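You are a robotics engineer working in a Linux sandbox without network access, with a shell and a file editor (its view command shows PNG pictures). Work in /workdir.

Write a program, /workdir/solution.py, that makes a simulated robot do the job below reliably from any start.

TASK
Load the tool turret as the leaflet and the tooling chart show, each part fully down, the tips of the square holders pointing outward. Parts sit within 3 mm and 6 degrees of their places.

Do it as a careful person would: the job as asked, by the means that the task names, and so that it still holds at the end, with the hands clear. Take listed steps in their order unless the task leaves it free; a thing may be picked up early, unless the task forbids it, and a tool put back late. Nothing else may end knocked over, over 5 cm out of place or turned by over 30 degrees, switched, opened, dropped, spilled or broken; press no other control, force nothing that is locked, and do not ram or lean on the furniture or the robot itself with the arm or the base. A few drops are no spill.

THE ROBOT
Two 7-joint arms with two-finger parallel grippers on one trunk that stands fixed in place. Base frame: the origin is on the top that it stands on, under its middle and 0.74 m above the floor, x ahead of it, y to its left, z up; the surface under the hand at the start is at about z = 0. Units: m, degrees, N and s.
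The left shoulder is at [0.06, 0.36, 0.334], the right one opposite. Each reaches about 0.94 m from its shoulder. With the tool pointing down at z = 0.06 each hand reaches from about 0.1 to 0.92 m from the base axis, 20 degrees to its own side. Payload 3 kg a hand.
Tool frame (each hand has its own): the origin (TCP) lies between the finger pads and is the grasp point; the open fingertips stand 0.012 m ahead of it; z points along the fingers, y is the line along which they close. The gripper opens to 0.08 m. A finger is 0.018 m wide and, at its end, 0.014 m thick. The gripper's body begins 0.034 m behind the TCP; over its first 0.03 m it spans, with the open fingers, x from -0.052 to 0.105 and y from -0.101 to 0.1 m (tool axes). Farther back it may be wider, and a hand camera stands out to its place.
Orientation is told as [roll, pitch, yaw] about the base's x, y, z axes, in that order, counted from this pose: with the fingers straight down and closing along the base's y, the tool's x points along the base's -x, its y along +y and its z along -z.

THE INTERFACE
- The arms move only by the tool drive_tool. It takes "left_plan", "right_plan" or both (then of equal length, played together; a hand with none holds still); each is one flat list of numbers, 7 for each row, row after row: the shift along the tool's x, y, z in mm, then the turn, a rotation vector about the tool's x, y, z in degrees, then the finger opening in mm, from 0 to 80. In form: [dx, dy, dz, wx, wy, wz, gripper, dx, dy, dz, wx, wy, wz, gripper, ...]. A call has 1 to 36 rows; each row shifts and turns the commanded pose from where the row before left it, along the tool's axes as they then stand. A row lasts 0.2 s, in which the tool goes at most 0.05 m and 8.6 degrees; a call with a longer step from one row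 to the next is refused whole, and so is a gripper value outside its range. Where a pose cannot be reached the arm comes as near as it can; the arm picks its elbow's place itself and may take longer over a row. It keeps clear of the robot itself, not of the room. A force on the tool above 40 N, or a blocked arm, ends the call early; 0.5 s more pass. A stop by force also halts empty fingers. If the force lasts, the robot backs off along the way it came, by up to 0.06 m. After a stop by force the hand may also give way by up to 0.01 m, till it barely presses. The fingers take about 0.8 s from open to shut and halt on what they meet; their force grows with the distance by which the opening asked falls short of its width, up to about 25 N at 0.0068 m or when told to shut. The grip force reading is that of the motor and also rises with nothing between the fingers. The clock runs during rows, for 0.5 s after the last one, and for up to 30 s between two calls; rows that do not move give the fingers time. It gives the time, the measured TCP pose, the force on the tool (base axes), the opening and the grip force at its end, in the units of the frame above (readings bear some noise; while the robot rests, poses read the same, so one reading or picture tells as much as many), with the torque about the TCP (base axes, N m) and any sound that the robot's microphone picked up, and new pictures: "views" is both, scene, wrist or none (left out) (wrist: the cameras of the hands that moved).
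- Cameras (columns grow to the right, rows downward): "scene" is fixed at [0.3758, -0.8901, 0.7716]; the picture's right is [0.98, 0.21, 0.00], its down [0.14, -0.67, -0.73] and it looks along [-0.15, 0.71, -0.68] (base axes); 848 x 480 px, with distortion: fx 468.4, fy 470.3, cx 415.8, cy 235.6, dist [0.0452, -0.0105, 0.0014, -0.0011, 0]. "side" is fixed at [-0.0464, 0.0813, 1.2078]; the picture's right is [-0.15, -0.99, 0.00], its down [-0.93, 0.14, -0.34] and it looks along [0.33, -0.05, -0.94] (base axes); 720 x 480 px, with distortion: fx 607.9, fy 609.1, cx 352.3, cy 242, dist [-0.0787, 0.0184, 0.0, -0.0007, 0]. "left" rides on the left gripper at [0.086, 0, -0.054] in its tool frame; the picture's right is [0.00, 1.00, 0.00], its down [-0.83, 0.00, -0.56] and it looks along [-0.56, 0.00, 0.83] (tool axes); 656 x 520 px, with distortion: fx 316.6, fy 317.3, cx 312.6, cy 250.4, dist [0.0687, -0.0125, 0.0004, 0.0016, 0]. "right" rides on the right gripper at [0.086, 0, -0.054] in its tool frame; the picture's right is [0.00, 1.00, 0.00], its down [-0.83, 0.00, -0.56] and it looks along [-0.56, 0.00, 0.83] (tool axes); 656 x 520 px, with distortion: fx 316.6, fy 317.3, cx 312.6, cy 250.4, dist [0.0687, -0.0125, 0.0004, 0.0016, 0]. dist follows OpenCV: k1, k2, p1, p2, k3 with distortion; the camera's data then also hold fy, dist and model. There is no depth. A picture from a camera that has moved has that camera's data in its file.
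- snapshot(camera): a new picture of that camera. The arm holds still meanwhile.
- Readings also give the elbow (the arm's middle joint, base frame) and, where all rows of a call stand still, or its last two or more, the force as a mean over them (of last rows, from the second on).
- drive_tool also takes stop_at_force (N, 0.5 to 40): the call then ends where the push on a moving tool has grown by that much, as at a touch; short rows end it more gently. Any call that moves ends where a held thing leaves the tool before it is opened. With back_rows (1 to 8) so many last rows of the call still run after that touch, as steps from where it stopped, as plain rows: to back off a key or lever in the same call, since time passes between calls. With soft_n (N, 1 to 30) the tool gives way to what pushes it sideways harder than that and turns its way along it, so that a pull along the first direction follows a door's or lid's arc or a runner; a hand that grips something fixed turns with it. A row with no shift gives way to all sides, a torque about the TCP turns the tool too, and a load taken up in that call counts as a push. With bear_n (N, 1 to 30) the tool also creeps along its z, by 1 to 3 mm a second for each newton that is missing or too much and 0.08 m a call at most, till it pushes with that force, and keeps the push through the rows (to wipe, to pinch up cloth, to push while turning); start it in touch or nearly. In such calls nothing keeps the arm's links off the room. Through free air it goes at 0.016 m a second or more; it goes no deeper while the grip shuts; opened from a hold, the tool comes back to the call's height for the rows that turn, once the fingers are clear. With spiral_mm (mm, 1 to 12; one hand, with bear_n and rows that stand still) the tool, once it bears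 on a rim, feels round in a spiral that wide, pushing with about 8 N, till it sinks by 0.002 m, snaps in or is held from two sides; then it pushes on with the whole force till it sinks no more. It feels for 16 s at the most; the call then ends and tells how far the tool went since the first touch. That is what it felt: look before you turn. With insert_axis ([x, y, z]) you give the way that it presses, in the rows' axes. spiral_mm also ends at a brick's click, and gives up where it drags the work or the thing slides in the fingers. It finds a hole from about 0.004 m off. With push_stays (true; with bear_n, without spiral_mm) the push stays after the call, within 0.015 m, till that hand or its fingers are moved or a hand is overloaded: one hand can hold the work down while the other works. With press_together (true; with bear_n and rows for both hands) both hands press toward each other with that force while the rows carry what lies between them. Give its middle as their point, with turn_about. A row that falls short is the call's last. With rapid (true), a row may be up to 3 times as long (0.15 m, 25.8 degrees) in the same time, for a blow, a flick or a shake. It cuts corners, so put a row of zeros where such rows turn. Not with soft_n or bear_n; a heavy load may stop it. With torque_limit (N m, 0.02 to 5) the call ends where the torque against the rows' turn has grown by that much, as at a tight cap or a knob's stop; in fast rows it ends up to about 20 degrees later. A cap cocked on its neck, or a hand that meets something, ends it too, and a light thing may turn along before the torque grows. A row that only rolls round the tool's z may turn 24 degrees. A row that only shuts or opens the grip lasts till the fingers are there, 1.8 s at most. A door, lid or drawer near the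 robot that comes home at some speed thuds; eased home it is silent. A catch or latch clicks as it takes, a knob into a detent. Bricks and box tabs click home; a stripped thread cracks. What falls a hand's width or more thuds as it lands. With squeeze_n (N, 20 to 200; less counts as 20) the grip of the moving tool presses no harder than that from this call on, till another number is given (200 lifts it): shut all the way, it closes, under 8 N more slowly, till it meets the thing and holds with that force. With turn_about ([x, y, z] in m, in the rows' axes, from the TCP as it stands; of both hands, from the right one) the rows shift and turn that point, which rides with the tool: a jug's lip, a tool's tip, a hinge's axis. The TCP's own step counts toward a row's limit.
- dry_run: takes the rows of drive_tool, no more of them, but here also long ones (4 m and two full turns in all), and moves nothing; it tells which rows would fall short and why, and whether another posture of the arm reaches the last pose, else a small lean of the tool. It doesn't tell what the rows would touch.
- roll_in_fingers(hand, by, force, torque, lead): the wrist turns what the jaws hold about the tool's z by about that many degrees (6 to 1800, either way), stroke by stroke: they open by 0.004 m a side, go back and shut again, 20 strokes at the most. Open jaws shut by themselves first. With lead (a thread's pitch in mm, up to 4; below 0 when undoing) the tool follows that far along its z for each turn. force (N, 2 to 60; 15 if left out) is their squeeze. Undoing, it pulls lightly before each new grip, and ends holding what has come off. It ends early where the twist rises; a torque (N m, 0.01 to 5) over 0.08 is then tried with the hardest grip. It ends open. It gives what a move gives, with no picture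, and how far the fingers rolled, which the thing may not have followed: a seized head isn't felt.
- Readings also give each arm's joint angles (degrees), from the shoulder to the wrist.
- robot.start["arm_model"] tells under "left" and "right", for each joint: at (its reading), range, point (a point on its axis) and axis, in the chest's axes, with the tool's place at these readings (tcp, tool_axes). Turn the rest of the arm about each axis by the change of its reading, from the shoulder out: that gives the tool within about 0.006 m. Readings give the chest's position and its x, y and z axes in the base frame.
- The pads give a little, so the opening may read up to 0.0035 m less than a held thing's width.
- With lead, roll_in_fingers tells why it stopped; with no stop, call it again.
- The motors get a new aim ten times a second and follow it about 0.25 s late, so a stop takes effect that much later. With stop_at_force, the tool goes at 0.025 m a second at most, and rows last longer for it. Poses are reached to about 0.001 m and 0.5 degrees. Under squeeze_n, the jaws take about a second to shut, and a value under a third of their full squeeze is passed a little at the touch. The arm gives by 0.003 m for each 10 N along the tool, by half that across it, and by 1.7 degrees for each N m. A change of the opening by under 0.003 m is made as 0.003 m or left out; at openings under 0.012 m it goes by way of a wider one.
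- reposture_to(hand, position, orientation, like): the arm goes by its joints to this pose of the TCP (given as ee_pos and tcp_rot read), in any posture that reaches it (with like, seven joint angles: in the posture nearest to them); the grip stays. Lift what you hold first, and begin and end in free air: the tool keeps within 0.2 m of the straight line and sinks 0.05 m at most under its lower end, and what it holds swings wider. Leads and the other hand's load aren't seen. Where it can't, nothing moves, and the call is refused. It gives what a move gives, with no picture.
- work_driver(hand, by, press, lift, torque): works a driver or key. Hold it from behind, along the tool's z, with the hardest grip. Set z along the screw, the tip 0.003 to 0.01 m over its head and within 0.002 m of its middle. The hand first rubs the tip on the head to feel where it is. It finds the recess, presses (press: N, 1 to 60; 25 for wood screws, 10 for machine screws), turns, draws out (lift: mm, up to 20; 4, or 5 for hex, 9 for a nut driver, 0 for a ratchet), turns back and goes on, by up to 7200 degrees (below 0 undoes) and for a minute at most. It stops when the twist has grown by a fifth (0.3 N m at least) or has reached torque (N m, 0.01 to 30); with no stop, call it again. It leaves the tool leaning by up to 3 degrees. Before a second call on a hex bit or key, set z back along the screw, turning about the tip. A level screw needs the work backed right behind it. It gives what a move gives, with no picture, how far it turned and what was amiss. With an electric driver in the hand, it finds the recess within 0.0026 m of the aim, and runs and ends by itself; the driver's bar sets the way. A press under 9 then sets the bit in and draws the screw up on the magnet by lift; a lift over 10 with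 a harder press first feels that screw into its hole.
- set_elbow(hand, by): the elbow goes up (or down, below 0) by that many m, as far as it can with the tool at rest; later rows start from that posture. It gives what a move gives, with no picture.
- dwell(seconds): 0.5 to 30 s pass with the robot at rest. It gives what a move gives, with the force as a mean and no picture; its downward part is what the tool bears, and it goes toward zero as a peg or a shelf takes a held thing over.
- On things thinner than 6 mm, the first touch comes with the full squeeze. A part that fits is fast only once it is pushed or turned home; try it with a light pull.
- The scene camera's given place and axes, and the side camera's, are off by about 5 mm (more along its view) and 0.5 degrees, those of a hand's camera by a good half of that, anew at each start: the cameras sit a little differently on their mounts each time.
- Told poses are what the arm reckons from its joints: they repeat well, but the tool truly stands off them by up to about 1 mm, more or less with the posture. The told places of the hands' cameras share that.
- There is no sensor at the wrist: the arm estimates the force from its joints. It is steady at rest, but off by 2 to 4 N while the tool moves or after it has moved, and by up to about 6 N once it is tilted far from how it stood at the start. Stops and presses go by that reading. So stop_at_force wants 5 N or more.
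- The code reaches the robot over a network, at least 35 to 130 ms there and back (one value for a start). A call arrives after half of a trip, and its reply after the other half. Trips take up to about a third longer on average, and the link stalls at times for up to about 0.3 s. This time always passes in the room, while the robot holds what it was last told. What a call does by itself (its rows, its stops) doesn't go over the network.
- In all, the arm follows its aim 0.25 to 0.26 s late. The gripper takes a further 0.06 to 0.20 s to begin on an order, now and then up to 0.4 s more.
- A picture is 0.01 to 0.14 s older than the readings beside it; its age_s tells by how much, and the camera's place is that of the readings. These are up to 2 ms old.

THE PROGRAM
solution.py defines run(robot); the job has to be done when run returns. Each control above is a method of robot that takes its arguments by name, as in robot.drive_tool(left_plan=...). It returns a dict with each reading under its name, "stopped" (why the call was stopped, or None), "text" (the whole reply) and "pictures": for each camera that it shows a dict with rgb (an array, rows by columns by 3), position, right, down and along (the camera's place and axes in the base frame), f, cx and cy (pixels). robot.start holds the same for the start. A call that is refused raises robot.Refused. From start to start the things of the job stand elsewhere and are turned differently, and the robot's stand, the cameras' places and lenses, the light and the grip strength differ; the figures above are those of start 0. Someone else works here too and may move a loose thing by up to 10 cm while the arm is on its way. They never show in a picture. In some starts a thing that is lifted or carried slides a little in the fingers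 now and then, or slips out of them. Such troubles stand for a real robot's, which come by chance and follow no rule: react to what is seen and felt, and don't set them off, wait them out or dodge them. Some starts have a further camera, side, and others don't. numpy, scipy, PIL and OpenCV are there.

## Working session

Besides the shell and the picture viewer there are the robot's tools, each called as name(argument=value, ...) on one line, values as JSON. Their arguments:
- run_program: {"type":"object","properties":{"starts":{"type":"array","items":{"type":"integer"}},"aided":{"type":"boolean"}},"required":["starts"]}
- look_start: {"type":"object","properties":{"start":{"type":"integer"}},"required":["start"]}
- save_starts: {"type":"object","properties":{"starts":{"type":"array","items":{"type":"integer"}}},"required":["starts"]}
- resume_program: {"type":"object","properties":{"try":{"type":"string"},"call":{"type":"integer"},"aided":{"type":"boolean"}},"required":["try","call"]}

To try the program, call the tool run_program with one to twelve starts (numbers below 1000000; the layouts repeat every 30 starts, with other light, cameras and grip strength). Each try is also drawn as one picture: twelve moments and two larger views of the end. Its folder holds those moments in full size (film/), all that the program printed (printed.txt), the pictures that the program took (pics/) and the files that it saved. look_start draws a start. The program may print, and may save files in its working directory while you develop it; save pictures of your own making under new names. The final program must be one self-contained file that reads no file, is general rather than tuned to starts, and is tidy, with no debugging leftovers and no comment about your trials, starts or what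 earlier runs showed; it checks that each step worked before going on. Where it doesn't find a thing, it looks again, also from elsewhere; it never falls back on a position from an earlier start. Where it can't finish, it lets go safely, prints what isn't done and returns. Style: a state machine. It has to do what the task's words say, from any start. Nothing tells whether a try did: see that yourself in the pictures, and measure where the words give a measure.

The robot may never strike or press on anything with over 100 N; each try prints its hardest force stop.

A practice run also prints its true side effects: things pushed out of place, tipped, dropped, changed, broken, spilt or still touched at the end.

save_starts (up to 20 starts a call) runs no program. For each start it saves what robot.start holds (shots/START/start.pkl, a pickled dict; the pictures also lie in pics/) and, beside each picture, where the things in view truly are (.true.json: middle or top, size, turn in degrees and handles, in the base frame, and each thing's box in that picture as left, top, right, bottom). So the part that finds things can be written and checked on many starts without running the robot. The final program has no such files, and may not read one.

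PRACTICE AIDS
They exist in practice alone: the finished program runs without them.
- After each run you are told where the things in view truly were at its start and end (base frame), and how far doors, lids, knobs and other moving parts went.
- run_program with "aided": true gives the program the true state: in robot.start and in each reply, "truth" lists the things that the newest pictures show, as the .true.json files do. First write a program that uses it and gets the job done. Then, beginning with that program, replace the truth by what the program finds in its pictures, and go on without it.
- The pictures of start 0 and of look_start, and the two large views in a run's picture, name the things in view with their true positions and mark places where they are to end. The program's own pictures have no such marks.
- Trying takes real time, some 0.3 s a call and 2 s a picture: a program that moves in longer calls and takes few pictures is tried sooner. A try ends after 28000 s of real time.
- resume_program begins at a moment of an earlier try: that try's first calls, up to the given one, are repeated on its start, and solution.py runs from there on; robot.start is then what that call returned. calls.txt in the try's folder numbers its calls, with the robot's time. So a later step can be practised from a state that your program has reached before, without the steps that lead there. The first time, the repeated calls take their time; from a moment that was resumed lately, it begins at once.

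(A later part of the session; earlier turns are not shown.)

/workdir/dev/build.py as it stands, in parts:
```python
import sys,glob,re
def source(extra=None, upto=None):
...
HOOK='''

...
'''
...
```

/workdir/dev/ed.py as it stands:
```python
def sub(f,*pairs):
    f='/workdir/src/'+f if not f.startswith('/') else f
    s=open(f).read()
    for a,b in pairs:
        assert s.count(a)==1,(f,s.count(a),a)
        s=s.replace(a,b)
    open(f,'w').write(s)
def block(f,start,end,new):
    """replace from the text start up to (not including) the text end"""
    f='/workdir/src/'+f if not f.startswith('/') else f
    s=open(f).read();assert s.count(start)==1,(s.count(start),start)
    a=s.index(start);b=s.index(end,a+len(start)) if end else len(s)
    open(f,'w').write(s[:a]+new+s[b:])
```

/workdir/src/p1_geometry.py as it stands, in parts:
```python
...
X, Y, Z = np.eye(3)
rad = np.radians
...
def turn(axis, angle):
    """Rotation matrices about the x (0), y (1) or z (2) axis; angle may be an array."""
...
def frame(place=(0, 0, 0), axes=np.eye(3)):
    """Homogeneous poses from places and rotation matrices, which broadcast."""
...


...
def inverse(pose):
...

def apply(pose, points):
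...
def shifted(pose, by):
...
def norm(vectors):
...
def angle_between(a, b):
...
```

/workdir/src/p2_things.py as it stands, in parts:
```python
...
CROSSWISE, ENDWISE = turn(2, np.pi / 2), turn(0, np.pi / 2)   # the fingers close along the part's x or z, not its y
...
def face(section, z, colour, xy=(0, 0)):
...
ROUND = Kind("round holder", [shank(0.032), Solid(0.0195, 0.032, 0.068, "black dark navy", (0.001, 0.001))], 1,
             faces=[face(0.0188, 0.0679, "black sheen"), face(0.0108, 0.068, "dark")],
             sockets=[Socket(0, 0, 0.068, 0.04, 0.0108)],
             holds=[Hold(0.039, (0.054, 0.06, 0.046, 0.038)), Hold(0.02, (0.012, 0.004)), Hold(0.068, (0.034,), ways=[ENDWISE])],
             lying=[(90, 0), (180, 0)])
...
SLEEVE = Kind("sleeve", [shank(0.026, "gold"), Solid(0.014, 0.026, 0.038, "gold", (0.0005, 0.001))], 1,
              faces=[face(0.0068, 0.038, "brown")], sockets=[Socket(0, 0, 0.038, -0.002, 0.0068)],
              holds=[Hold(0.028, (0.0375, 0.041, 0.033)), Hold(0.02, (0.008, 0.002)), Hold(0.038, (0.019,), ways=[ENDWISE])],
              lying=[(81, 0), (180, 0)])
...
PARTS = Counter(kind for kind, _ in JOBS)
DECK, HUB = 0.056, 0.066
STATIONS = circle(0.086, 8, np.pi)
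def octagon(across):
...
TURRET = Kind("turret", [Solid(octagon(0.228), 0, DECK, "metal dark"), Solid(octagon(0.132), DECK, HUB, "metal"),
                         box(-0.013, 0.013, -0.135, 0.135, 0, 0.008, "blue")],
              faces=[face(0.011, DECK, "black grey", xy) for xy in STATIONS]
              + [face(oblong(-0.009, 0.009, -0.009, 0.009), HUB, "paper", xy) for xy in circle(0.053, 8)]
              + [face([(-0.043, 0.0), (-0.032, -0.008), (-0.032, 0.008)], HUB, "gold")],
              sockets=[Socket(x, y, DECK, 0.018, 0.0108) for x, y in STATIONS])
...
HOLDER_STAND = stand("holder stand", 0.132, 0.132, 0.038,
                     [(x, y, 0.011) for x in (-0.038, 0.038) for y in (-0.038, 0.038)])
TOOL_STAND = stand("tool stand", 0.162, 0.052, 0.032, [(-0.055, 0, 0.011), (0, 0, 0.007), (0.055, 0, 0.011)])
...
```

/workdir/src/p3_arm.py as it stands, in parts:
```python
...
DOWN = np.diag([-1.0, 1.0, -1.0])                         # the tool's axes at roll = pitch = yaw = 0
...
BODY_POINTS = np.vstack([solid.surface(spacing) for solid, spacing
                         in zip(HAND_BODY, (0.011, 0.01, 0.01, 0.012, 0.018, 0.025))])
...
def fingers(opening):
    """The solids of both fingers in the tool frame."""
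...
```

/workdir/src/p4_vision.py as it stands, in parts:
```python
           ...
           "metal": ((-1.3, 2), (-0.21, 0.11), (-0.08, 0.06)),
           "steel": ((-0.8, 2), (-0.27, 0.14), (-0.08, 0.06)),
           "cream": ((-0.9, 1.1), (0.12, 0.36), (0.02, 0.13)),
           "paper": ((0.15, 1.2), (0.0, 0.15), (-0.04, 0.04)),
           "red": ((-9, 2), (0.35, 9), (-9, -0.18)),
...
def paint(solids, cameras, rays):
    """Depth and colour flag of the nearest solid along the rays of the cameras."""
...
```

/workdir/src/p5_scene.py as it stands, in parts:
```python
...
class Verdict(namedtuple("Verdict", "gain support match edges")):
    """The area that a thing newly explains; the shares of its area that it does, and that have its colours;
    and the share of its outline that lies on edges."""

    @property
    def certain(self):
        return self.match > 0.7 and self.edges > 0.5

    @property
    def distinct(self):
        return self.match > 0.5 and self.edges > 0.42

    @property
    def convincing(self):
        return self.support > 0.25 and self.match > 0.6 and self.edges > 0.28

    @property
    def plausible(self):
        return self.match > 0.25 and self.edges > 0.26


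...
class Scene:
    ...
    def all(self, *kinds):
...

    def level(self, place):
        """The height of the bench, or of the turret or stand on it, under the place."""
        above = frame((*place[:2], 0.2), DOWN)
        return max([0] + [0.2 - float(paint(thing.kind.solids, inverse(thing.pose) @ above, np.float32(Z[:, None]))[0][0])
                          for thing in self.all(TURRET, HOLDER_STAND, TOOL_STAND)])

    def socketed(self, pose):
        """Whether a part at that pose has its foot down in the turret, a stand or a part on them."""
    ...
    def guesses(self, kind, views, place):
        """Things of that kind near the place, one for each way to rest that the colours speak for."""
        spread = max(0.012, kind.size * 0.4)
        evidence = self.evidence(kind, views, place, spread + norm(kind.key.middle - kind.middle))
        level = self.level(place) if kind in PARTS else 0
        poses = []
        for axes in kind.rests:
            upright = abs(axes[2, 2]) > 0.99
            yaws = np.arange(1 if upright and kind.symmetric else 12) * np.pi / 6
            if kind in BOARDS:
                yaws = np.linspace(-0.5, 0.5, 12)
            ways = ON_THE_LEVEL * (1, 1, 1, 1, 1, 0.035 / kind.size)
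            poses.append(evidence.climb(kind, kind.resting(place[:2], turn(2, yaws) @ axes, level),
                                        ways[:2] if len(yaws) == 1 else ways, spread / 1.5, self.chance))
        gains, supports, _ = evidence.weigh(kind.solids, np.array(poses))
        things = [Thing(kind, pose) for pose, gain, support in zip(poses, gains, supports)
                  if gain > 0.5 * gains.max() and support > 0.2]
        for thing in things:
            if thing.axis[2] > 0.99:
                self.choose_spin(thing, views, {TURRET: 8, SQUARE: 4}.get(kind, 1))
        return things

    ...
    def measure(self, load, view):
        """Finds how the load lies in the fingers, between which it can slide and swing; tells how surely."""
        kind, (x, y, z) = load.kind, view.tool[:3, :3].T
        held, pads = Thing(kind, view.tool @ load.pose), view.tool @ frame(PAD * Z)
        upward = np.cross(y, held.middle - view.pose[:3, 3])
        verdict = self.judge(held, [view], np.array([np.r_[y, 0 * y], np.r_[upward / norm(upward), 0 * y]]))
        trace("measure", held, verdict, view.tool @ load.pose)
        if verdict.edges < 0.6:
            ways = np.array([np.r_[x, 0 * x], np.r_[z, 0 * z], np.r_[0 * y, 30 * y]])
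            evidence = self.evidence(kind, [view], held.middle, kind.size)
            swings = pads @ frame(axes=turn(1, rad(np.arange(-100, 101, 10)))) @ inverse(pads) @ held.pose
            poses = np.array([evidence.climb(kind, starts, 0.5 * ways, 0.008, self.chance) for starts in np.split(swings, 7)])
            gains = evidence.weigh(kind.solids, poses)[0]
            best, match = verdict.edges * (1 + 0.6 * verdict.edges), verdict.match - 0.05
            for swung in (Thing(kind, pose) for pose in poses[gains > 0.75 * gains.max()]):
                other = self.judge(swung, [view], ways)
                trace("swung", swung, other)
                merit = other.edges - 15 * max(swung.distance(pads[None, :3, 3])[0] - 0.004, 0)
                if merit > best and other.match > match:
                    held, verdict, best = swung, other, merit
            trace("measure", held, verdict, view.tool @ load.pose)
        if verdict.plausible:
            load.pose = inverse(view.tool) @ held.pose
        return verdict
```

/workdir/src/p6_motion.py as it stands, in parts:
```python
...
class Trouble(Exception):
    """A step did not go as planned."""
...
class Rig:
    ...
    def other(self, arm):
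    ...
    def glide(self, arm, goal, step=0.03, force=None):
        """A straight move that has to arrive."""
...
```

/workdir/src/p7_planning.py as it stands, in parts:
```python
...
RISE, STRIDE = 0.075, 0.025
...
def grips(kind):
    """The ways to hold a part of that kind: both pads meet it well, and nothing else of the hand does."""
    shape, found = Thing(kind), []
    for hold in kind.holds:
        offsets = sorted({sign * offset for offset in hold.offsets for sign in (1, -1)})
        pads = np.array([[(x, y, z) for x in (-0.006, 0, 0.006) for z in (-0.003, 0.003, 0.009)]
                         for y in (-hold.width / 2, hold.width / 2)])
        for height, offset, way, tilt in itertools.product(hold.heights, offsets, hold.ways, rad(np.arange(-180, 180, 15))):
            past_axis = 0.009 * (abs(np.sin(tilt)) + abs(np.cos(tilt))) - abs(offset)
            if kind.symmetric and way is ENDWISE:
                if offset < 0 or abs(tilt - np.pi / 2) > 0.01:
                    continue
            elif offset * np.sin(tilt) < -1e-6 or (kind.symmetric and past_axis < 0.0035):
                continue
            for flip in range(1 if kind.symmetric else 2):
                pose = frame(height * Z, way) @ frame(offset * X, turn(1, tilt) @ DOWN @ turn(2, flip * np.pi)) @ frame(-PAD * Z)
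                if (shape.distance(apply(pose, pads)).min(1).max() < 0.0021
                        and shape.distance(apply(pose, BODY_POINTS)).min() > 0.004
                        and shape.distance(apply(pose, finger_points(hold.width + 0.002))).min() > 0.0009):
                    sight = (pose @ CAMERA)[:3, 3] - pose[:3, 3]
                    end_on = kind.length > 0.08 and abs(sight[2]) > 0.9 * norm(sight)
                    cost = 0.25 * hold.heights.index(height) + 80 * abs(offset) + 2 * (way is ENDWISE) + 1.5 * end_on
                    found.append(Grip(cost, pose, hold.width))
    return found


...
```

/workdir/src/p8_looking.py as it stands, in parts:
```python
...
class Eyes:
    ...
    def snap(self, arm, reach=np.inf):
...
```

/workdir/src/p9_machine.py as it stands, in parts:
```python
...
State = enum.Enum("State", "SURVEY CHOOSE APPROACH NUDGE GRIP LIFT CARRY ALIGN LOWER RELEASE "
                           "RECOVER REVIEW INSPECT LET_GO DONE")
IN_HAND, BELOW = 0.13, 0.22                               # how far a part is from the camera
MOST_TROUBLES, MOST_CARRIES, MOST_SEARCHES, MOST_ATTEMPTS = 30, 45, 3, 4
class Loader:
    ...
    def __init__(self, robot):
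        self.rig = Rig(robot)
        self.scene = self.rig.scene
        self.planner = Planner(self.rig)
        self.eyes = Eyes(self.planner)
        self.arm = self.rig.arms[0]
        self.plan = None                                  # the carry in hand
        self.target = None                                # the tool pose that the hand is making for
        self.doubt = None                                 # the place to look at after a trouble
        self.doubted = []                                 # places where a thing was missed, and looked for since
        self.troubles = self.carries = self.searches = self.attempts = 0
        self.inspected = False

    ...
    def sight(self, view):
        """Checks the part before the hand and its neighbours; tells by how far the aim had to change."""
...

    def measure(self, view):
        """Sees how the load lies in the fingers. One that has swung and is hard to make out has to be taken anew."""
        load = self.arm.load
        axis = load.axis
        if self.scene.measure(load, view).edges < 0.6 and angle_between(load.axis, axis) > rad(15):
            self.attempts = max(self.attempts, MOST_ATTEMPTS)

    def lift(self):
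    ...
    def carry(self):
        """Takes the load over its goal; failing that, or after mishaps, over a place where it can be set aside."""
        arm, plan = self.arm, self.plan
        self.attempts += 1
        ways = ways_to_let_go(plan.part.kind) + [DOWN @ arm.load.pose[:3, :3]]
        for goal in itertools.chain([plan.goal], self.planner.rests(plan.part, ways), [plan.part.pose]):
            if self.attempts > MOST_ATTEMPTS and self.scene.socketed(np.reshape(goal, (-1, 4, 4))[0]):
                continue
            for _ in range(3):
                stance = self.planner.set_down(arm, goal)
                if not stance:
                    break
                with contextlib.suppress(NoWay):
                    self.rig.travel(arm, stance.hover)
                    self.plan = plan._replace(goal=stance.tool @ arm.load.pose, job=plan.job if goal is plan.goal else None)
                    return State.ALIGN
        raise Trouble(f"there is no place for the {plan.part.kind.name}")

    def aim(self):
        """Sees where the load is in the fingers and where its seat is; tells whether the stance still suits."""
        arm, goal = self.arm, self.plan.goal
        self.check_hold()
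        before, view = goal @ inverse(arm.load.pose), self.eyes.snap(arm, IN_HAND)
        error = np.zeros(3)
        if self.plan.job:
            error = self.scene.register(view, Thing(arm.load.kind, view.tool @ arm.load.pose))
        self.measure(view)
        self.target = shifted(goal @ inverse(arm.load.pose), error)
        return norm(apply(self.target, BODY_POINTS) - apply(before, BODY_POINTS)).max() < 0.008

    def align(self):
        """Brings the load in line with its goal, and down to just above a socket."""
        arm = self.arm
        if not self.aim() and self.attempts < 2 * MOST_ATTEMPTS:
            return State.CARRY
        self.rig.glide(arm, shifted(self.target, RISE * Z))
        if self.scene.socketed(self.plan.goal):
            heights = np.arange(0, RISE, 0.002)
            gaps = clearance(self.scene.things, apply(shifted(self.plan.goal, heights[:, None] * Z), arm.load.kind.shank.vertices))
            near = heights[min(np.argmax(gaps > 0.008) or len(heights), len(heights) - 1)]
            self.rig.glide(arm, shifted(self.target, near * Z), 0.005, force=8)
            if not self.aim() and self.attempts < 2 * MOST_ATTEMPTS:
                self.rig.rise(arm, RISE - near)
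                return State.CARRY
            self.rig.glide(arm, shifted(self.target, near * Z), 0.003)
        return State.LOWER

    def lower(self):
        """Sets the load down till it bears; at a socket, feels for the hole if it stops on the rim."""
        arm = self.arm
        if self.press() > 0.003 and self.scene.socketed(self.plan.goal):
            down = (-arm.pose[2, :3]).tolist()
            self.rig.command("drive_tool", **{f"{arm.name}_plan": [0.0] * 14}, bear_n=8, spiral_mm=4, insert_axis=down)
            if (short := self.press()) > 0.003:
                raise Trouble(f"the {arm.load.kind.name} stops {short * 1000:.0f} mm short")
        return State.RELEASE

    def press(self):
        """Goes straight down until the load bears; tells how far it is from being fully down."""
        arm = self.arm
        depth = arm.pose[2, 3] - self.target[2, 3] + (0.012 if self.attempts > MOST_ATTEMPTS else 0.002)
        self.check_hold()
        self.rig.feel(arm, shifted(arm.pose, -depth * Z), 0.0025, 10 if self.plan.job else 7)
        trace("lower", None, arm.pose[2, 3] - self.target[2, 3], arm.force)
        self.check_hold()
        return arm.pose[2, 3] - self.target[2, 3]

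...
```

```bash
cd /workdir/dev; export OMP_NUM_THREADS=1 OPENBLAS_NUM_THREADS=1; rm -rf /tmp/src_bak5; cp -r ../src /tmp/src_bak5; python - <<'E'
from ed import *
sub('p4_vision.py',('''           "steel": ((-0.8, 2), (-0.27, 0.14), (-0.08, 0.06)),
''','''           "steel": ((-0.8, 2), (-0.27, 0.14), (-0.08, 0.06)),
           "bright": ((-0.35, 2), (-0.27, 0.14), (-0.08, 0.06)),
'''))
sub('p2_things.py',('''              faces=[face(0.011, DECK, "black grey", xy) for xy in STATIONS]
''','''              faces=[face(octagon(0.228), DECK - 0.0001, "bright")] + [face(0.011, DECK, "black grey", xy) for xy in STATIONS]
'''))
sub('p5_scene.py',('''    def level(self, place):
        """The height of the bench, or of the turret or stand on it, under the place."""
        above = frame((*place[:2], 0.2), DOWN)
        return max([0] + [0.2 - float(paint(thing.kind.solids, inverse(thing.pose) @ above, np.float32(Z[:, None]))[0][0])
                          for thing in self.all(TURRET, HOLDER_STAND, TOOL_STAND)])
''','''    def level(self, place, *kinds):
        """The height of the bench, or of the turret, a stand or a thing of these kinds on it, under the place."""
        above = frame((*place[:2], 0.2), DOWN)
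        return max([0] + [0.2 - float(paint(thing.kind.solids, inverse(thing.pose) @ above, np.float32(Z[:, None]))[0][0])
                          for thing in self.all(TURRET, HOLDER_STAND, TOOL_STAND, *kinds)])
'''),
('''        level = self.level(place) if kind in PARTS else 0
        poses = []
''','''        level = self.level(place, *[ROUND, SLEEVE] * (place[2] > 0.08)) if kind in PARTS else 0
        poses = []
'''),
('''            swings = pads @ frame(axes=turn(1, rad(np.arange(-100, 101, 10)))) @ inverse(pads) @ held.pose
''','''            swings = pads @ frame(axes=turn(1, rad(np.arange(-100, 101, 10)))) @ inverse(pads) @ held.pose
            axis, widest = held.axis, np.pi if verdict.edges < 0.45 else rad(20)
'''),
('''                if merit > best and other.match > match:
''','''                if merit > best and other.match > match and angle_between(swung.axis, axis) < widest:
'''))
sub('p7_planning.py',('''                    end_on = kind.length > 0.08 and abs(sight[2]) > 0.9 * norm(sight)
                    cost = 0.25 * hold.heights.index(height) + 80 * abs(offset) + 2 * (way is ENDWISE) + 1.5 * end_on
''','''                    hidden = kind.length * (abs(sight[2]) > 0.85 * norm(sight))
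                    cost = 0.25 * hold.heights.index(height) + 80 * abs(offset) + 2 * (way is ENDWISE) + 15 * hidden
'''))
E
python rv.py 023_start127 337 389 -v
```

```text
Traceback (most recent call last):
  File "/workdir/dev/rv.py", line 40, in <module>
    views,sc=views_of(r,snaps);old={p:p.pose for p in sc.things};TRACE.clear();t=time.time();sc.review(views)
                                                                                             ~~~~~~~~~^^^^^^^
  File "sol", line 1192, in review
  File "sol", line 1089, in reconsider
  File "sol", line 959, in guesses
TypeError: can't multiply sequence by non-int of type 'numpy.bool'
```

```bash
cd /workdir/dev; export OMP_NUM_THREADS=1 OPENBLAS_NUM_THREADS=1; python - <<'E'
from ed import *
sub('p5_scene.py',('''        level = self.level(place, *[ROUND, SLEEVE] * (place[2] > 0.08)) if kind in PARTS else 0
''','''        level = self.level(place, *(PARTS if place[2] > 0.08 else ())) if kind in PARTS else 0
'''))
E
python rv.py 023_start127 337 389 -v
```

```text
023_start127 337 REVIEW 3 3s recons 1 ['round holder 0->90'] []
     confirm sleeve [502. 197.  19.] 0 [0.87 0.87 0.8 ]
     confirm sleeve [210. -29.  19.] 0 [0.97 0.97 0.84]
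     confirm round holder [279. -61.  58.] 0 [0.6  0.91 0.78]
     confirm round holder [401. -61.  58.] 0 [0.69 0.92 0.75]
     confirm round holder [426.   0.  58.] 0 [0.64 0.96 0.73]
     confirm round holder [325.  86.  76.] 90 [0.23 0.67 0.27]
     settle round holder [349.  81.  64.] 25 [0.23 0.67 0.27] [0.31 0.72 0.34]
     reconsider round holder [349.  81.  64.] 25 [0.31 0.72 0.34] [0.23 0.67 0.27]
     settle round holder [325.  86.  76.] 90 [0.42 0.94 0.79] [0.43 0.95 0.82]
     reconsider round holder [325.  86.  76.] 90 [0.42 0.94 0.79] [0.23 0.67 0.27]
     settle round holder [340.  91.  92.] 153 [0.35 0.84 0.19] [0.39 0.85 0.34]
     reconsider round holder [340.  91.  92.] 153 [0.39 0.85 0.34] [0.23 0.67 0.27]
     confirm red stopper [340. -86.  58.] 0 [0.93 0.93 0.84]
     confirm red stopper [279.  61.  58.] 0 [0.9  0.91 0.87]
     confirm square holder [254.   0.  56.] 0 [0.21 0.88 0.72]
     confirm square holder [401.  61.  56.] 0 [0.33 0.93 0.6 ]
     confirm holder stand [295. 275.  19.] 0 [0.93 0.93 0.76]
023_start127 389 REVIEW 3 5s recons 2 ['sleeve 0->93', 'round holder 0->90'] []
     confirm sleeve [279. -61.  85.] 0 [0.94 0.94 0.71]
     confirm sleeve [417.  -9. 101.] 93 [0.71 0.77 0.28]
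     settle sleeve [424.  -7.  91.] 26 [0.71 0.77 0.28] [0.72 0.77 0.36]
     reconsider sleeve [424.  -7.  91.] 26 [0.72 0.77 0.36] [0.71 0.77 0.28]
     settle sleeve [417.  -9. 101.] 93 [0.83 0.88 0.5 ] [0.96 0.96 0.86]
     reconsider sleeve [417.  -9. 101.] 93 [0.96 0.96 0.86] [0.71 0.77 0.28]
     settle sleeve [418.  -3. 107.] 168 [0.5  0.71 0.22] [0.63 0.79 0.28]
     reconsider sleeve [418.  -3. 107.] 168 [0.63 0.79 0.28] [0.71 0.77 0.28]
     confirm round holder [401. -61.  58.] 0 [0.61 0.93 0.74]
     confirm round holder [325.  86.  76.] 90 [0.31 0.69 0.29]
     settle round holder [340.  86.  58.] 0 [0.3  0.69 0.29] [0.35 0.72 0.28]
     reconsider round holder [340.  86.  58.] 0 [0.3  0.69 0.29] [0.31 0.69 0.29]
     settle round holder [325.  86.  76.] 90 [0.41 0.91 0.76] [0.41 0.91 0.77]
     reconsider round holder [325.  86.  76.] 90 [0.41 0.91 0.76] [0.31 0.69 0.29]
     settle round holder [341.  86.  90.] 180 [0.46 0.9  0.3 ] [0.53 0.94 0.3 ]
     reconsider round holder [341.  86.  90.] 180 [0.46 0.9  0.3 ] [0.31 0.69 0.29]
     confirm red stopper [340. -86.  58.] 0 [0.91 0.92 0.9 ]
     confirm red stopper [279.  61.  58.] 0 [0.93 0.94 0.87]
     confirm square holder [254.   0.  56.] 0 [0.38 0.89 0.76]
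     confirm square holder [401.  61.  56.] 0 [0.31 0.94 0.66]
```

```bash
cd /workdir/dev; export OMP_NUM_THREADS=1 OPENBLAS_NUM_THREADS=1; python - <<'E'
from ed import *
sub('p9_machine.py',
('''        self.troubles = self.carries = self.searches = self.attempts = 0
''','''        self.retaken = Counter()                          # by kind, how often a load was hard to make out
        self.troubles = self.carries = self.searches = self.attempts = 0
'''),
('''    def measure(self, view):
        """Sees how the load lies in the fingers. One that has swung and is hard to make out has to be taken anew."""
        load = self.arm.load
        axis = load.axis
        if self.scene.measure(load, view).edges < 0.6 and angle_between(load.axis, axis) > rad(15):
            self.attempts = max(self.attempts, MOST_ATTEMPTS)
''','''    @property
    def wary(self):
        """Whether the load has to be set down in the open and taken anew."""
        return self.attempts > MOST_ATTEMPTS

    def measure(self, view):
        """Sees how the load lies in the fingers, and tells whether that is much as before and plain to see."""
        load, axis = self.arm.load, self.arm.load.axis
        edges = self.scene.measure(load, view).edges
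        swung = angle_between(load.axis, axis) > rad(15)
        if not self.wary and edges < (0.6 if swung else 0.36 if self.retaken[load.kind] < 2 else 0):
            self.retaken[load.kind] += not swung
            self.attempts = MOST_ATTEMPTS + 1
        return not swung and not self.wary
'''),
('''            if self.attempts > MOST_ATTEMPTS and self.scene.socketed(np.reshape(goal, (-1, 4, 4))[0]):
''','''            if self.wary and self.scene.socketed(np.reshape(goal, (-1, 4, 4))[0]):
'''),
('''        return norm(apply(self.target, BODY_POINTS) - apply(before, BODY_POINTS)).max() < 0.008
''','''        if self.wary and self.scene.socketed(goal):
            return False
        return norm(apply(self.target, BODY_POINTS) - apply(before, BODY_POINTS)).max() < 0.008 or self.attempts > 2 * MOST_ATTEMPTS
'''),
('''        if not self.aim() and self.attempts < 2 * MOST_ATTEMPTS:
            return State.CARRY
        self.rig.glide(arm, shifted(self.target, RISE * Z))
''','''        if not self.aim():
            return State.CARRY
        self.rig.glide(arm, shifted(self.target, RISE * Z))
'''),
('''            if not self.aim() and self.attempts < 2 * MOST_ATTEMPTS:
''','''            if not self.aim():
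'''),
('''                raise Trouble(f"the {arm.load.kind.name} stops {short * 1000:.0f} mm short")
''','''                raise Trouble(f"the {arm.load.kind.name} stops {short * 1000:.0f} mm short")
            if not self.measure(self.eyes.snap(arm, IN_HAND)):
                raise Trouble(f"the {arm.load.kind.name} may have swung in the fingers")
'''),
('''(0.012 if self.attempts > MOST_ATTEMPTS else 0.002)''','''(0.012 if self.wary else 0.002)'''))
E
python build.py dev; grep -n "attempts" ../src/p9_machine.py
```

```text
2188 lines
25:        self.troubles = self.carries = self.searches = self.attempts = 0
151:        arm.load, self.attempts = Thing(part.kind, inverse(self.target) @ part.pose), 0
157:        return self.attempts > MOST_ATTEMPTS
166:            self.attempts = MOST_ATTEMPTS + 1
183:        self.attempts += 1
210:        return norm(apply(self.target, BODY_POINTS) - apply(before, BODY_POINTS)).max() < 0.008 or self.attempts > 2 * MOST_ATTEMPTS
281:            self.attempts += 1
```

run_program(starts=[127,130,131,132,134,136,139,140], aided=true)

```text
start 127: the program ran to its end; ended at 894 s after 522 calls; force stops 0; side effects: none; picture: runs/024_start127/film.png
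truly, at the start (base frame, m): round tool holder middle [0.38, 0.157, 0.034], turned 105.0 degrees; round tool holder middle [0.171, 0.248, 0.034], turned 0.0 degrees; round tool holder middle [0.476, -0.304, 0.034], turned 25.0 degrees; round tool holder middle [0.196, -0.149, 0.034], turned -144.0 degrees; square tool holder middle [0.277, 0.142, 0.033], turned -25.0 degrees; square tool holder middle [0.184, -0.248, 0.033], turned 31.0 degrees; blanking stopper middle [0.163, 0.054, 0.022], turned 173.0 degrees; blanking stopper middle [0.432, -0.276, 0.016], turned 122.0 degrees; reducing sleeve middle [0.502, 0.196, 0.019], turned -45.0 degrees; reducing sleeve middle [0.21, -0.03, 0.019], turned 37.0 degrees; twist drill middle [0.279, 0.405, 0.062], turned -84.0 degrees; reamer middle [0.4, -0.428, 0.049], turned -62.0 degrees; boring bar middle [0.334, 0.411, 0.05], turned -84.0 degrees; stock stop middle [0.205, -0.341, 0.034], turned 105.0 degrees; leaflet middle [0.657, 0.01, 0.133], turned -87.0 degrees; holder stand middle [0.295, 0.275, 0.019], turned -90.0 degrees
truly, at the end (base frame, m): round tool holder middle [0.401, -0.061, 0.058], turned 96.0 degrees; round tool holder middle [0.426, 0.0, 0.058], turned 39.0 degrees; round tool holder middle [0.279, -0.061, 0.058], turned 64.0 degrees; round tool holder middle [0.34, 0.086, 0.058], turned -131.0 degrees; square tool holder middle [0.41, 0.07, 0.057], turned 45.0 degrees; square tool holder middle [0.242, 0.0, 0.057], turned 180.0 degrees; blanking stopper middle [0.34, -0.086, 0.058], turned 83.0 degrees; blanking stopper middle [0.279, 0.061, 0.058], turned 95.0 degrees; reducing sleeve middle [0.279, -0.061, 0.085], turned -93.0 degrees; reducing sleeve middle [0.425, 0.0, 0.085], turned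 -38.0 degrees; twist drill middle [0.279, -0.061, 0.122], turned 23.0 degrees; reamer middle [0.425, 0.0, 0.109], turned -23.0 degrees; boring bar middle [0.401, -0.061, 0.11], turned -80.0 degrees; stock stop middle [0.34, 0.086, 0.098], turned 38.0 degrees
carry: the right arm was stopped (stopped (right hand): the held thing left the tool; the commanded pose is now the measured one)
carry: the right arm was stopped (stopped (right hand): the held thing left the tool; the commanded pose is now the measured one)
lift: the sleeve slipped out
The turret is loaded.

start 130: the program ran to its end; ended at 634 s after 398 calls; force stops 0; side effects: none; picture: runs/024_start130/film.png
truly, at the start (base frame, m): round tool holder middle [0.215, 0.292, 0.034], turned 128.0 degrees; round tool holder middle [0.175, 0.168, 0.034], turned 93.0 degrees; round tool holder middle [0.44, -0.583, 0.034], turned 65.0 degrees; round tool holder middle [0.406, -0.233, 0.034], turned 158.0 degrees; square tool holder middle [0.375, 0.059, 0.033], turned -85.0 degrees; square tool holder middle [0.157, -0.239, 0.033], turned -88.0 degrees; blanking stopper middle [0.333, 0.384, 0.022], turned 176.0 degrees; blanking stopper middle [0.32, -0.595, 0.022], turned -2.0 degrees; reducing sleeve middle [0.159, -0.033, 0.019], turned 119.0 degrees; reducing sleeve middle [0.223, -0.232, 0.019], turned -77.0 degrees; twist drill middle [0.389, 0.317, 0.062], turned -91.0 degrees; reamer middle [0.289, -0.524, 0.049], turned -86.0 degrees; boring bar middle [0.444, 0.316, 0.05], turned -91.0 degrees; stock stop middle [0.428, -0.454, 0.034], turned -129.0 degrees; leaflet middle [0.626, -0.015, 0.133], turned -91.0 degrees; tool stand middle [0.389, 0.317, 0.016],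 turned -91.0 degrees
truly, at the end (base frame, m): round tool holder middle [0.426, -0.1, 0.058], turned 174.0 degrees; round tool holder middle [0.401, -0.161, 0.058], turned 121.0 degrees; round tool holder middle [0.34, -0.014, 0.058], turned 112.0 degrees; round tool holder middle [0.279, -0.16, 0.058], turned 94.0 degrees; square tool holder middle [0.242, -0.1, 0.057], turned -180.0 degrees; square tool holder middle [0.41, -0.031, 0.057], turned 45.0 degrees; blanking stopper middle [0.34, -0.186, 0.058], turned 106.0 degrees; blanking stopper middle [0.279, -0.039, 0.058], turned 160.0 degrees; reducing sleeve middle [0.426, -0.101, 0.085], turned 166.0 degrees; reducing sleeve middle [0.279, -0.16, 0.085], turned -64.0 degrees; twist drill middle [0.279, -0.16, 0.122], turned -41.0 degrees; reamer middle [0.426, -0.101, 0.109], turned -43.0 degrees; boring bar middle [0.401, -0.161, 0.11], turned -60.0 degrees; stock stop middle [0.339, -0.014, 0.098], turned -83.0 degrees
The turret is loaded.

start 131: the program ran to its end; ended at 754 s after 432 calls; force stops 0; side effects: none; picture: runs/024_start131/film.png
truly, at the start (base frame, m): round tool holder middle [0.47, -0.107, 0.034], turned 45.0 degrees; round tool holder middle [0.177, 0.206, 0.034], turned -62.0 degrees; round tool holder middle [0.463, -0.628, 0.034], turned -122.0 degrees; round tool holder middle [0.373, -0.369, 0.034], turned -10.0 degrees; square tool holder middle [0.105, 0.018, 0.033], turned 96.0 degrees; square tool holder middle [0.452, -0.306, 0.033], turned -105.0 degrees; blanking stopper middle [0.317, 0.294, 0.022], turned -107.0 degrees; blanking stopper middle [0.183, -0.616, 0.022], turned -98.0 degrees; reducing sleeve middle [0.474,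 -0.036, 0.019], turned 161.0 degrees; reducing sleeve middle [0.269, -0.714, 0.019], turned -154.0 degrees; twist drill middle [0.334, 0.199, 0.062], turned -82.0 degrees; reamer middle [0.306, -0.601, 0.049], turned -91.0 degrees; boring bar middle [0.388, 0.207, 0.05], turned -82.0 degrees; stock stop middle [0.206, -0.247, 0.034], turned 85.0 degrees; leaflet middle [0.615, -0.137, 0.133], turned -89.0 degrees; tooling chart middle [0.646, -0.55, 0.133], turned -92.0 degrees
truly, at the end (base frame, m): round tool holder middle [0.279, -0.26, 0.058], turned -109.0 degrees; round tool holder middle [0.401, -0.261, 0.058], turned -21.0 degrees; round tool holder middle [0.426, -0.2, 0.058], turned -151.0 degrees; round tool holder middle [0.34, -0.114, 0.058], turned 150.0 degrees; square tool holder middle [0.409, -0.13, 0.057], turned 45.0 degrees; square tool holder middle [0.242, -0.2, 0.057], turned -180.0 degrees; blanking stopper middle [0.34, -0.286, 0.058], turned -119.0 degrees; blanking stopper middle [0.279, -0.139, 0.058], turned 111.0 degrees; reducing sleeve middle [0.279, -0.26, 0.085], turned 16.0 degrees; reducing sleeve middle [0.426, -0.2, 0.085], turned -96.0 degrees; twist drill middle [0.279, -0.26, 0.122], turned -87.0 degrees; reamer middle [0.426, -0.201, 0.109], turned 17.0 degrees; boring bar middle [0.401, -0.261, 0.11], turned 72.0 degrees; stock stop middle [0.34, -0.114, 0.098], turned 51.0 degrees; tool stand middle [0.306, -0.601, 0.016], turned -91.0 degrees
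The turret is loaded.

start 132: the program ran to its end; ended at 727 s after 450 calls; force stops 0; side effects: none; picture: runs/024_start132/film.png
truly, at the start (base frame, m): round tool holder middle [0.215, -0.132, 0.034], turned 29.0 degrees; round tool holder middle [0.413, -0.08, 0.034], turned -59.0 degrees; round tool holder middle [0.153, -0.496, 0.034], turned 101.0 degrees; round tool holder middle [0.462, -0.515, 0.034], turned 116.0 degrees; square tool holder middle [0.547, 0.135, 0.033], turned 54.0 degrees; square tool holder middle [0.264, -0.736, 0.033], turned 155.0 degrees; blanking stopper middle [0.409, 0.044, 0.022], turned 109.0 degrees; blanking stopper middle [0.339, -0.341, 0.022], turned -88.0 degrees; reducing sleeve middle [0.324, 0.297, 0.019], turned -88.0 degrees; reducing sleeve middle [0.215, -0.641, 0.019], turned -3.0 degrees; twist drill middle [0.378, 0.228, 0.062], turned -90.0 degrees; reamer middle [0.358, -0.599, 0.049], turned -81.0 degrees; boring bar middle [0.433, 0.228, 0.05], turned -90.0 degrees; stock stop middle [0.41, -0.349, 0.034], turned -149.0 degrees; holder stand middle [0.295, -0.475, 0.019], turned -90.0 degrees; leaflet middle [0.579, -0.184, 0.133], turned -84.0 degrees
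truly, at the end (base frame, m): round tool holder middle [0.401, -0.261, 0.058], turned 17.0 degrees; round tool holder middle [0.28, -0.26, 0.058], turned -69.0 degrees; round tool holder middle [0.34, -0.114, 0.058], turned -101.0 degrees; round tool holder middle [0.426, -0.2, 0.058], turned 124.0 degrees; square tool holder middle [0.242, -0.2, 0.057], turned -180.0 degrees; square tool holder middle [0.41, -0.13, 0.057], turned 45.0 degrees; blanking stopper middle [0.34, -0.286, 0.058], turned 66.0 degrees; blanking stopper middle [0.279, -0.139, 0.058], turned -27.0 degrees; reducing sleeve middle [0.28, -0.26, 0.085], turned -127.0 degrees; reducing sleeve middle [0.425, -0.2, 0.085], turned 38.0 degrees; twist drill middle [0.28, -0.26, 0.122], turned -22.0 degrees; reamer middle [0.425, -0.2, 0.109], turned -15.0 degrees; boring bar middle [0.401, -0.261, 0.11], turned 72.0 degrees; stock stop middle [0.34, -0.113, 0.098], turned -101.0 degrees; tool stand middle [0.358, -0.598, 0.016], turned -81.0 degrees
grip: the left hand was stopped on its way
The turret is loaded.

start 134: the program ran to its end; ended at 807 s after 480 calls; force stops 0; side effects: none; picture: runs/024_start134/film.png
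truly, at the start (base frame, m): round tool holder middle [0.152, 0.043, 0.034], turned 7.0 degrees; round tool holder middle [0.393, 0.103, 0.034], turned -103.0 degrees; round tool holder middle [0.431, -0.432, 0.034], turned 135.0 degrees; round tool holder middle [0.205, -0.161, 0.034], turned 59.0 degrees; square tool holder middle [0.391, 0.3, 0.033], turned 55.0 degrees; square tool holder middle [0.123, -0.157, 0.033], turned -162.0 degrees; blanking stopper middle [0.159, 0.186, 0.022], turned 0.0 degrees; reducing sleeve middle [0.377, 0.184, 0.019], turned 135.0 degrees; reducing sleeve middle [0.366, -0.134, 0.019], turned -141.0 degrees; twist drill middle [0.263, 0.426, 0.062], turned -108.0 degrees; reamer middle [0.276, -0.398, 0.049], turned -96.0 degrees; boring bar middle [0.316, 0.409, 0.05], turned -108.0 degrees; stock stop middle [0.242, -0.492, 0.034], turned 41.0 degrees; leaflet middle [0.555, 0.075, 0.133], turned -85.0 degrees; tool stand middle [0.263, 0.426, 0.016], turned -108.0 degrees; holder stand middle [0.245, 0.275, 0.019], turned -90.0 degrees
truly, at the end (base frame, m): round tool holder middle [0.351, -0.061, 0.058], turned -11.0 degrees; round tool holder middle [0.29, 0.086, 0.058], turned 68.0 degrees; round tool holder middle [0.23, -0.061, 0.058], turned -166.0 degrees; round tool holder middle [0.376, 0.0, 0.058], turned 25.0 degrees; square tool holder middle [0.192, 0.0, 0.057], turned 180.0 degrees; square tool holder middle [0.359, 0.069, 0.057], turned 46.0 degrees; blanking stopper middle [0.29, -0.086, 0.058], turned 0.0 degrees; blanking stopper middle [0.229, 0.061, 0.058], turned -76.0 degrees; reducing sleeve middle [0.376, 0.0, 0.085], turned 15.0 degrees; reducing sleeve middle [0.23, -0.061, 0.085], turned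 -158.0 degrees; twist drill middle [0.23, -0.061, 0.122], turned -171.0 degrees; reamer middle [0.375, 0.0, 0.109], turned -127.0 degrees; boring bar middle [0.35, -0.061, 0.11], turned -41.0 degrees; stock stop middle [0.29, 0.086, 0.098], turned 86.0 degrees
The turret is loaded.

start 136: the program ran to its end; ended at 628 s after 392 calls; force stops 0; side effects: none; picture: runs/024_start136/film.png
truly, at the start (base frame, m): round tool holder middle [0.492, 0.207, 0.034], turned -90.0 degrees; round tool holder middle [0.278, 0.034, 0.034], turned 52.0 degrees; round tool holder middle [0.41, -0.313, 0.034], turned -92.0 degrees; round tool holder middle [0.188, -0.094, 0.034], turned 66.0 degrees; square tool holder middle [0.323, 0.418, 0.033], turned -72.0 degrees; square tool holder middle [0.127, -0.201, 0.033], turned 147.0 degrees; blanking stopper middle [0.176, 0.069, 0.022], turned -57.0 degrees; blanking stopper middle [0.204, -0.011, 0.022], turned 24.0 degrees; reducing sleeve middle [0.101, 0.236, 0.019], turned 35.0 degrees; reducing sleeve middle [0.186, -0.566, 0.019], turned -70.0 degrees; twist drill middle [0.335, 0.288, 0.062], turned -88.0 degrees; reamer middle [0.376, -0.53, 0.049], turned -56.0 degrees; boring bar middle [0.39, 0.29, 0.05], turned -88.0 degrees; stock stop middle [0.266, -0.22, 0.034], turned 96.0 degrees; leaflet middle [0.637, -0.068, 0.133], turned -95.0 degrees; holder stand middle [0.295, 0.175, 0.019], turned -90.0 degrees
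truly, at the end (base frame, m): round tool holder middle [0.279, -0.161, 0.058], turned -134.0 degrees; round tool holder middle [0.34, -0.014, 0.058], turned 8.0 degrees; round tool holder middle [0.401, -0.161, 0.058], turned -37.0 degrees; round tool holder middle [0.426, -0.1, 0.058], turned 17.0 degrees; square tool holder middle [0.242, -0.1, 0.057], turned -180.0 degrees; square tool holder middle [0.409, -0.03, 0.057], turned 45.0 degrees; blanking stopper middle [0.279, -0.039, 0.058], turned -115.0 degrees; blanking stopper middle [0.34, -0.186, 0.058], turned 35.0 degrees; reducing sleeve middle [0.28, -0.16, 0.085], turned 143.0 degrees; reducing sleeve middle [0.425, -0.1, 0.085], turned -24.0 degrees; twist drill middle [0.28, -0.16, 0.122], turned 7.0 degrees; reamer middle [0.425, -0.1, 0.109], turned -16.0 degrees; boring bar middle [0.401, -0.161, 0.11], turned -28.0 degrees; stock stop middle [0.34, -0.013, 0.098], turned 139.0 degrees
The turret is loaded.

start 139: the program ran to its end; ended at 723 s after 430 calls; force stops 0; side effects: none; picture: runs/024_start139/film.png
truly, at the start (base frame, m): round tool holder middle [0.473, 0.191, 0.034], turned 40.0 degrees; round tool holder middle [0.336, 0.246, 0.034], turned -58.0 degrees; round tool holder middle [0.19, 0.04, 0.034], turned 6.0 degrees; round tool holder middle [0.452, -0.122, 0.034], turned 65.0 degrees; square tool holder middle [0.441, 0.419, 0.033], turned 54.0 degrees; square tool holder middle [0.302, -0.04, 0.033], turned 153.0 degrees; blanking stopper middle [0.388, 0.321, 0.022], turned -59.0 degrees; blanking stopper middle [0.357, -0.361, 0.022], turned 81.0 degrees; reducing sleeve middle [0.148, 0.24, 0.019], turned -78.0 degrees; reducing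 sleeve middle [0.09, -0.198, 0.019], turned -147.0 degrees; twist drill middle [0.218, 0.532, 0.062], turned -85.0 degrees; reamer middle [0.319, -0.296, 0.049], turned -93.0 degrees; boring bar middle [0.273, 0.536, 0.05], turned -85.0 degrees; stock stop middle [0.452, -0.229, 0.034], turned -130.0 degrees; leaflet middle [0.647, 0.162, 0.133], turned -93.0 degrees; holder stand middle [0.295, 0.375, 0.019], turned -90.0 degrees
truly, at the end (base frame, m): round tool holder middle [0.401, 0.039, 0.058], turned -6.0 degrees; round tool holder middle [0.426, 0.1, 0.058], turned 19.0 degrees; round tool holder middle [0.34, 0.186, 0.058], turned -120.0 degrees; round tool holder middle [0.279, 0.039, 0.058], turned 76.0 degrees; square tool holder middle [0.41, 0.17, 0.057], turned 45.0 degrees; square tool holder middle [0.242, 0.1, 0.057], turned -180.0 degrees; blanking stopper middle [0.34, 0.014, 0.058], turned 7.0 degrees; blanking stopper middle [0.279, 0.161, 0.058], turned -131.0 degrees; reducing sleeve middle [0.28, 0.039, 0.085], turned -26.0 degrees; reducing sleeve middle [0.426, 0.099, 0.085], turned -169.0 degrees; twist drill middle [0.28, 0.038, 0.122], turned -145.0 degrees; reamer middle [0.426, 0.099, 0.109], turned -60.0 degrees; boring bar middle [0.401, 0.039, 0.11], turned -103.0 degrees; stock stop middle [0.34, 0.186, 0.098], turned -97.0 degrees; tool stand middle [0.218, 0.532, 0.016], turned -85.0 degrees
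approach: a square holder is not where it was
The turret is loaded.

start 140: the program ran to its end; ended at 860 s after 498 calls; force stops 0; side effects: none; picture: runs/024_start140/film.png
truly, at the start (base frame, m): round tool holder middle [0.445, 0.023, 0.034], turned 37.0 degrees; round tool holder middle [0.424, 0.114, 0.034], turned -18.0 degrees; round tool holder middle [0.258, -0.222, 0.034], turned 148.0 degrees; round tool holder middle [0.176, -0.013, 0.034], turned 155.0 degrees; square tool holder middle [0.175, 0.091, 0.033], turned -85.0 degrees; square tool holder middle [0.456, -0.447, 0.033], turned -175.0 degrees; blanking stopper middle [0.444, 0.251, 0.022], turned 27.0 degrees; blanking stopper middle [0.213, -0.16, 0.022], turned -88.0 degrees; reducing sleeve middle [0.193, 0.34, 0.019], turned -56.0 degrees; reducing sleeve middle [0.425, -0.57, 0.019], turned 27.0 degrees; twist drill middle [0.335, 0.329, 0.062], turned -89.0 degrees; reamer middle [0.227, -0.499, 0.049], turned -83.0 degrees; boring bar middle [0.39, 0.331, 0.05], turned -89.0 degrees; stock stop middle [0.43, -0.254, 0.034], turned 12.0 degrees; leaflet middle [0.607, -0.047, 0.133], turned -95.0 degrees; tooling chart middle [0.616, -0.486, 0.133], turned -92.0 degrees
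truly, at the end (base frame, m): round tool holder middle [0.4, -0.161, 0.058], turned 119.0 degrees; round tool holder middle [0.279, -0.16, 0.058], turned -86.0 degrees; round tool holder middle [0.34, -0.014, 0.058], turned 176.0 degrees; round tool holder middle [0.426, -0.1, 0.058], turned 175.0 degrees; square tool holder middle [0.409, -0.031, 0.057], turned 45.0 degrees; square tool holder middle [0.241, -0.1, 0.057], turned 180.0 degrees; blanking stopper middle [0.34, -0.186, 0.058], turned 54.0 degrees; blanking stopper middle [0.279, -0.039, 0.058], turned 9.0 degrees; reducing sleeve middle [0.426, -0.1, 0.085], turned 147.0 degrees; reducing sleeve middle [0.279, -0.16, 0.085], turned 83.0 degrees; twist drill middle [0.279, -0.16, 0.122], turned -32.0 degrees; reamer middle [0.427, -0.1, 0.109], turned -2.0 degrees; boring bar middle [0.4, -0.161, 0.11], turned -63.0 degrees; stock stop middle [0.339, -0.014, 0.098], turned 29.0 degrees
approach: a boring bar is not where it was
The turret is loaded.
```

```bash
cd /workdir/dev; export OMP_NUM_THREADS=1 OPENBLAS_NUM_THREADS=1; python tr.py 024_start132 -q | head -80; cat x_drop.py; cat build.py
```

```text
54 == PLAN square holder [548. 135.  33.] tilt 0 left lean 15 cost 1.9 job 1 q [ 21  18   2 127  22  40  60]
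61 confirm square holder [0.37 0.41 0.5 ] moved [0.3 0.5 0. ] err[ 1.5  1.9 -0.5] tilt 0.0/0
83 == PLAN square holder [ 263. -736.   33.] tilt 0 right lean 0 cost 1.9 job 6 q [-58   4  -3 150   1  26 -36]
93 confirm square holder [0.51 0.55 0.5 ] moved [ 0.3 -0.   0. ] err[-0.2 -0.5 -0.5] tilt 0.0/0
107 == PLAN red stopper [410.  44.  22.] tilt 0 left lean 0 cost 1.7 job 3 q [ 35  11   7 143  -3  26  -4]
131 == PLAN red stopper [ 339. -341.   22.] tilt 0 left lean 0 cost 3.2 job 8 q [ 47  57  33  70 -31  61 -22]
137 flange 0.00 err[0.6 0.3 0. ] tilt 0.0/0
150 == PLAN round holder [413. -80.  34.] tilt 0 left lean 15 cost 2.7 job 2 q [ 31  20  18 127  16  32 -90]
157 !! TROUBLE the left hand was stopped on its way
158 --REVIEW cpu 91 real 515
168 == PLAN round holder [413. -81.  34.] tilt 0 left lean 0 cost 2.8 job 2 q [ 25  22  26 124 -16  38 -51]
193 == PLAN round holder [ 215. -133.   34.] tilt 0 left lean 0 cost 1.9 job 4 q [  53   15   19  134   -9   32 -140]
215 == PLAN round holder [ 462. -515.   34.] tilt 0 right lean 15 cost 1.4 job 5 q [-26   8   6 140  -7  47 -11]
239 == PLAN round holder [ 153. -496.   34.] tilt 0 right lean 45 cost 5.5 job 7 q [-46 -11 -11 167  -2  68   2]
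261 == PLAN sleeve [325. 298.  19.] tilt 0 left lean 15 cost 4.2 job 2 q [ -36    6   27  155 -145  -22   65]
288 lower short 23.8 [-0.4 -1.2  1.3] 
295 == PLAN sleeve [ 215. -641.   19.] tilt 0 right lean 15 cost 2.5 job 5 q [-54  -5  -6 160  -6  39  -8]
320 == PLAN stock stop [ 410. -350.   34.] tilt 0 right lean 15 cost 1.8 job 7 q [   1   -4   -2  156   12   41 -156]
341 == PLAN boring bar [434. 228.  50.] tilt 0 left lean 15 cost 1.7 job 4 q [  9   1  10 146   1  48   3]
368 == PLAN reamer [ 358. -599.   49.] tilt 0 right lean 15 cost 1.2 job 5 q [-37  -1  -1 149  -1  47  -1]
392 == PLAN twist drill [379. 228.  62.] tilt 0 left lean 15 cost 2.0 job 2 q [  25  -11   -3  155    2   50 -174]
419 confirm twist drill [0.27 0.63 0.31] moved [ 2.1  2.6 -0. ] err[ 1.8  1.9 -0. ] tilt 0.0/0
419 --REVIEW cpu 136 real 877
430 --INSPECT cpu 138 real 888
449 --LET_GO cpu 144 real 910
calls 451 cpu 144 real 915

# dev only: drop each part once, somewhere on its way
import random as _r
_Loader = Loader
class Loader(_Loader):
    dropped = Counter()
    def __init__(self, robot):
        super().__init__(robot)
        self.rng = np.random.default_rng(int(abs(robot.start['right_ee_pos'][0]*1e4+robot.start['left_ee_pos'][1]*1e4)))
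        self.skip = []
    def slip(self):
        self.dropped[self.plan.job] += 1
        self.arm.asked = self.arm.opening + 0.008
        self.rig.set_fingers(self.arm, self.arm.asked)
        self.rig.command("dwell", seconds=1.0)
        self.arm.opening = 0.0
        trace("state", "DROPPED")
        raise Trouble(f"(test) dropped the {self.arm.load.kind.name}")
    def recover(self):
        if self.arm.load and self.arm.opening == 0.0: self.rig.set_fingers(self.arm, 0)
        return super().recover()
    def lift(self):
        self.fate = self.rng.random() if self.plan.job and not self.dropped[self.plan.job] else 1
        if self.fate < 0.5:
            self.rig.rise(self.arm, self.rng.uniform(0.035, 0.075)); self.slip()
        return super().lift()
    def carry(self):
        if self.fate < 0.7:
            self.fate = 1
            way = (self.plan.goal - self.arm.pose)[:3, 3] * (1, 1, 0)
            goal = shifted(self.arm.pose, way / norm(way) * min(0.05, norm(way)) * self.rng.random() + 0.02 * Z)
            path = self.arm.follow(self.arm.joints, between(self.arm.pose, goal, 5))
            if self.arm.slack(path).min() > 0.03 and self.rig.room(self.arm, path).min() > -0.01: self.rig.drive(self.arm, goal)
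            self.slip()
        return super().carry()
    def align(self):
        if self.fate < 0.78:
            self.fate = 1; self.slip()
        return super().align()
    def choose(self):
        state = super().choose()
        if state is State.LET_GO and self.plan is None and not self.inspected:
            placed = self.scene.placed()
            step = next(s for s in STEPS if any(j not in placed for j in s))
            print("(test) GIVE UP", [(k.name, n) for k, n in step if (k, n) not in placed], dict((k.name, n) for k, n in self.scene.missing().items()))
            trace("state", "GIVEUP")
            lost = [n for k, n in step if (k, n) not in placed]
            for s in STEPS: s[:] = [j for j in s if j in placed or j[1] not in lost]
            self.searches = 0
            return State.CHOOSE
        return state
MOST_TROUBLES, MOST_CARRIES, MOST_SEARCHES = 60, 90, 2
import sys,glob,re
def source(extra=None, upto=None):
    fs=sorted(glob.glob('/workdir/src/p*.py'))
    if upto: fs=[f for f in fs if any(u in f for u in upto)]
    s=''.join(open(f).read() for f in fs)
    return s+(open(extra).read() if extra else '')
HOOK='''

_run = run
def run(robot):
    r=REC[0]=Rec(robot); TR.clear()
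    try: _run(r)
    finally: r.save(); pickle.dump(TR,open('trace.pkl','wb'))
'''
if __name__=='__main__':
    a=sys.argv[1:]
    s=source(a[1] if len(a)>1 else None)
    if a and a[0]=='dev': s+='\n'+open('/workdir/dev/hook.py').read()+HOOK
    else:
        s=re.sub(r'^ *trace\(.*\)\n','',s,flags=re.M);s=re.sub(r'\n{4,}','\n\n\n',s)
    open('/workdir/solution.py','w').write(s); print(len(s.splitlines()),'lines')
```

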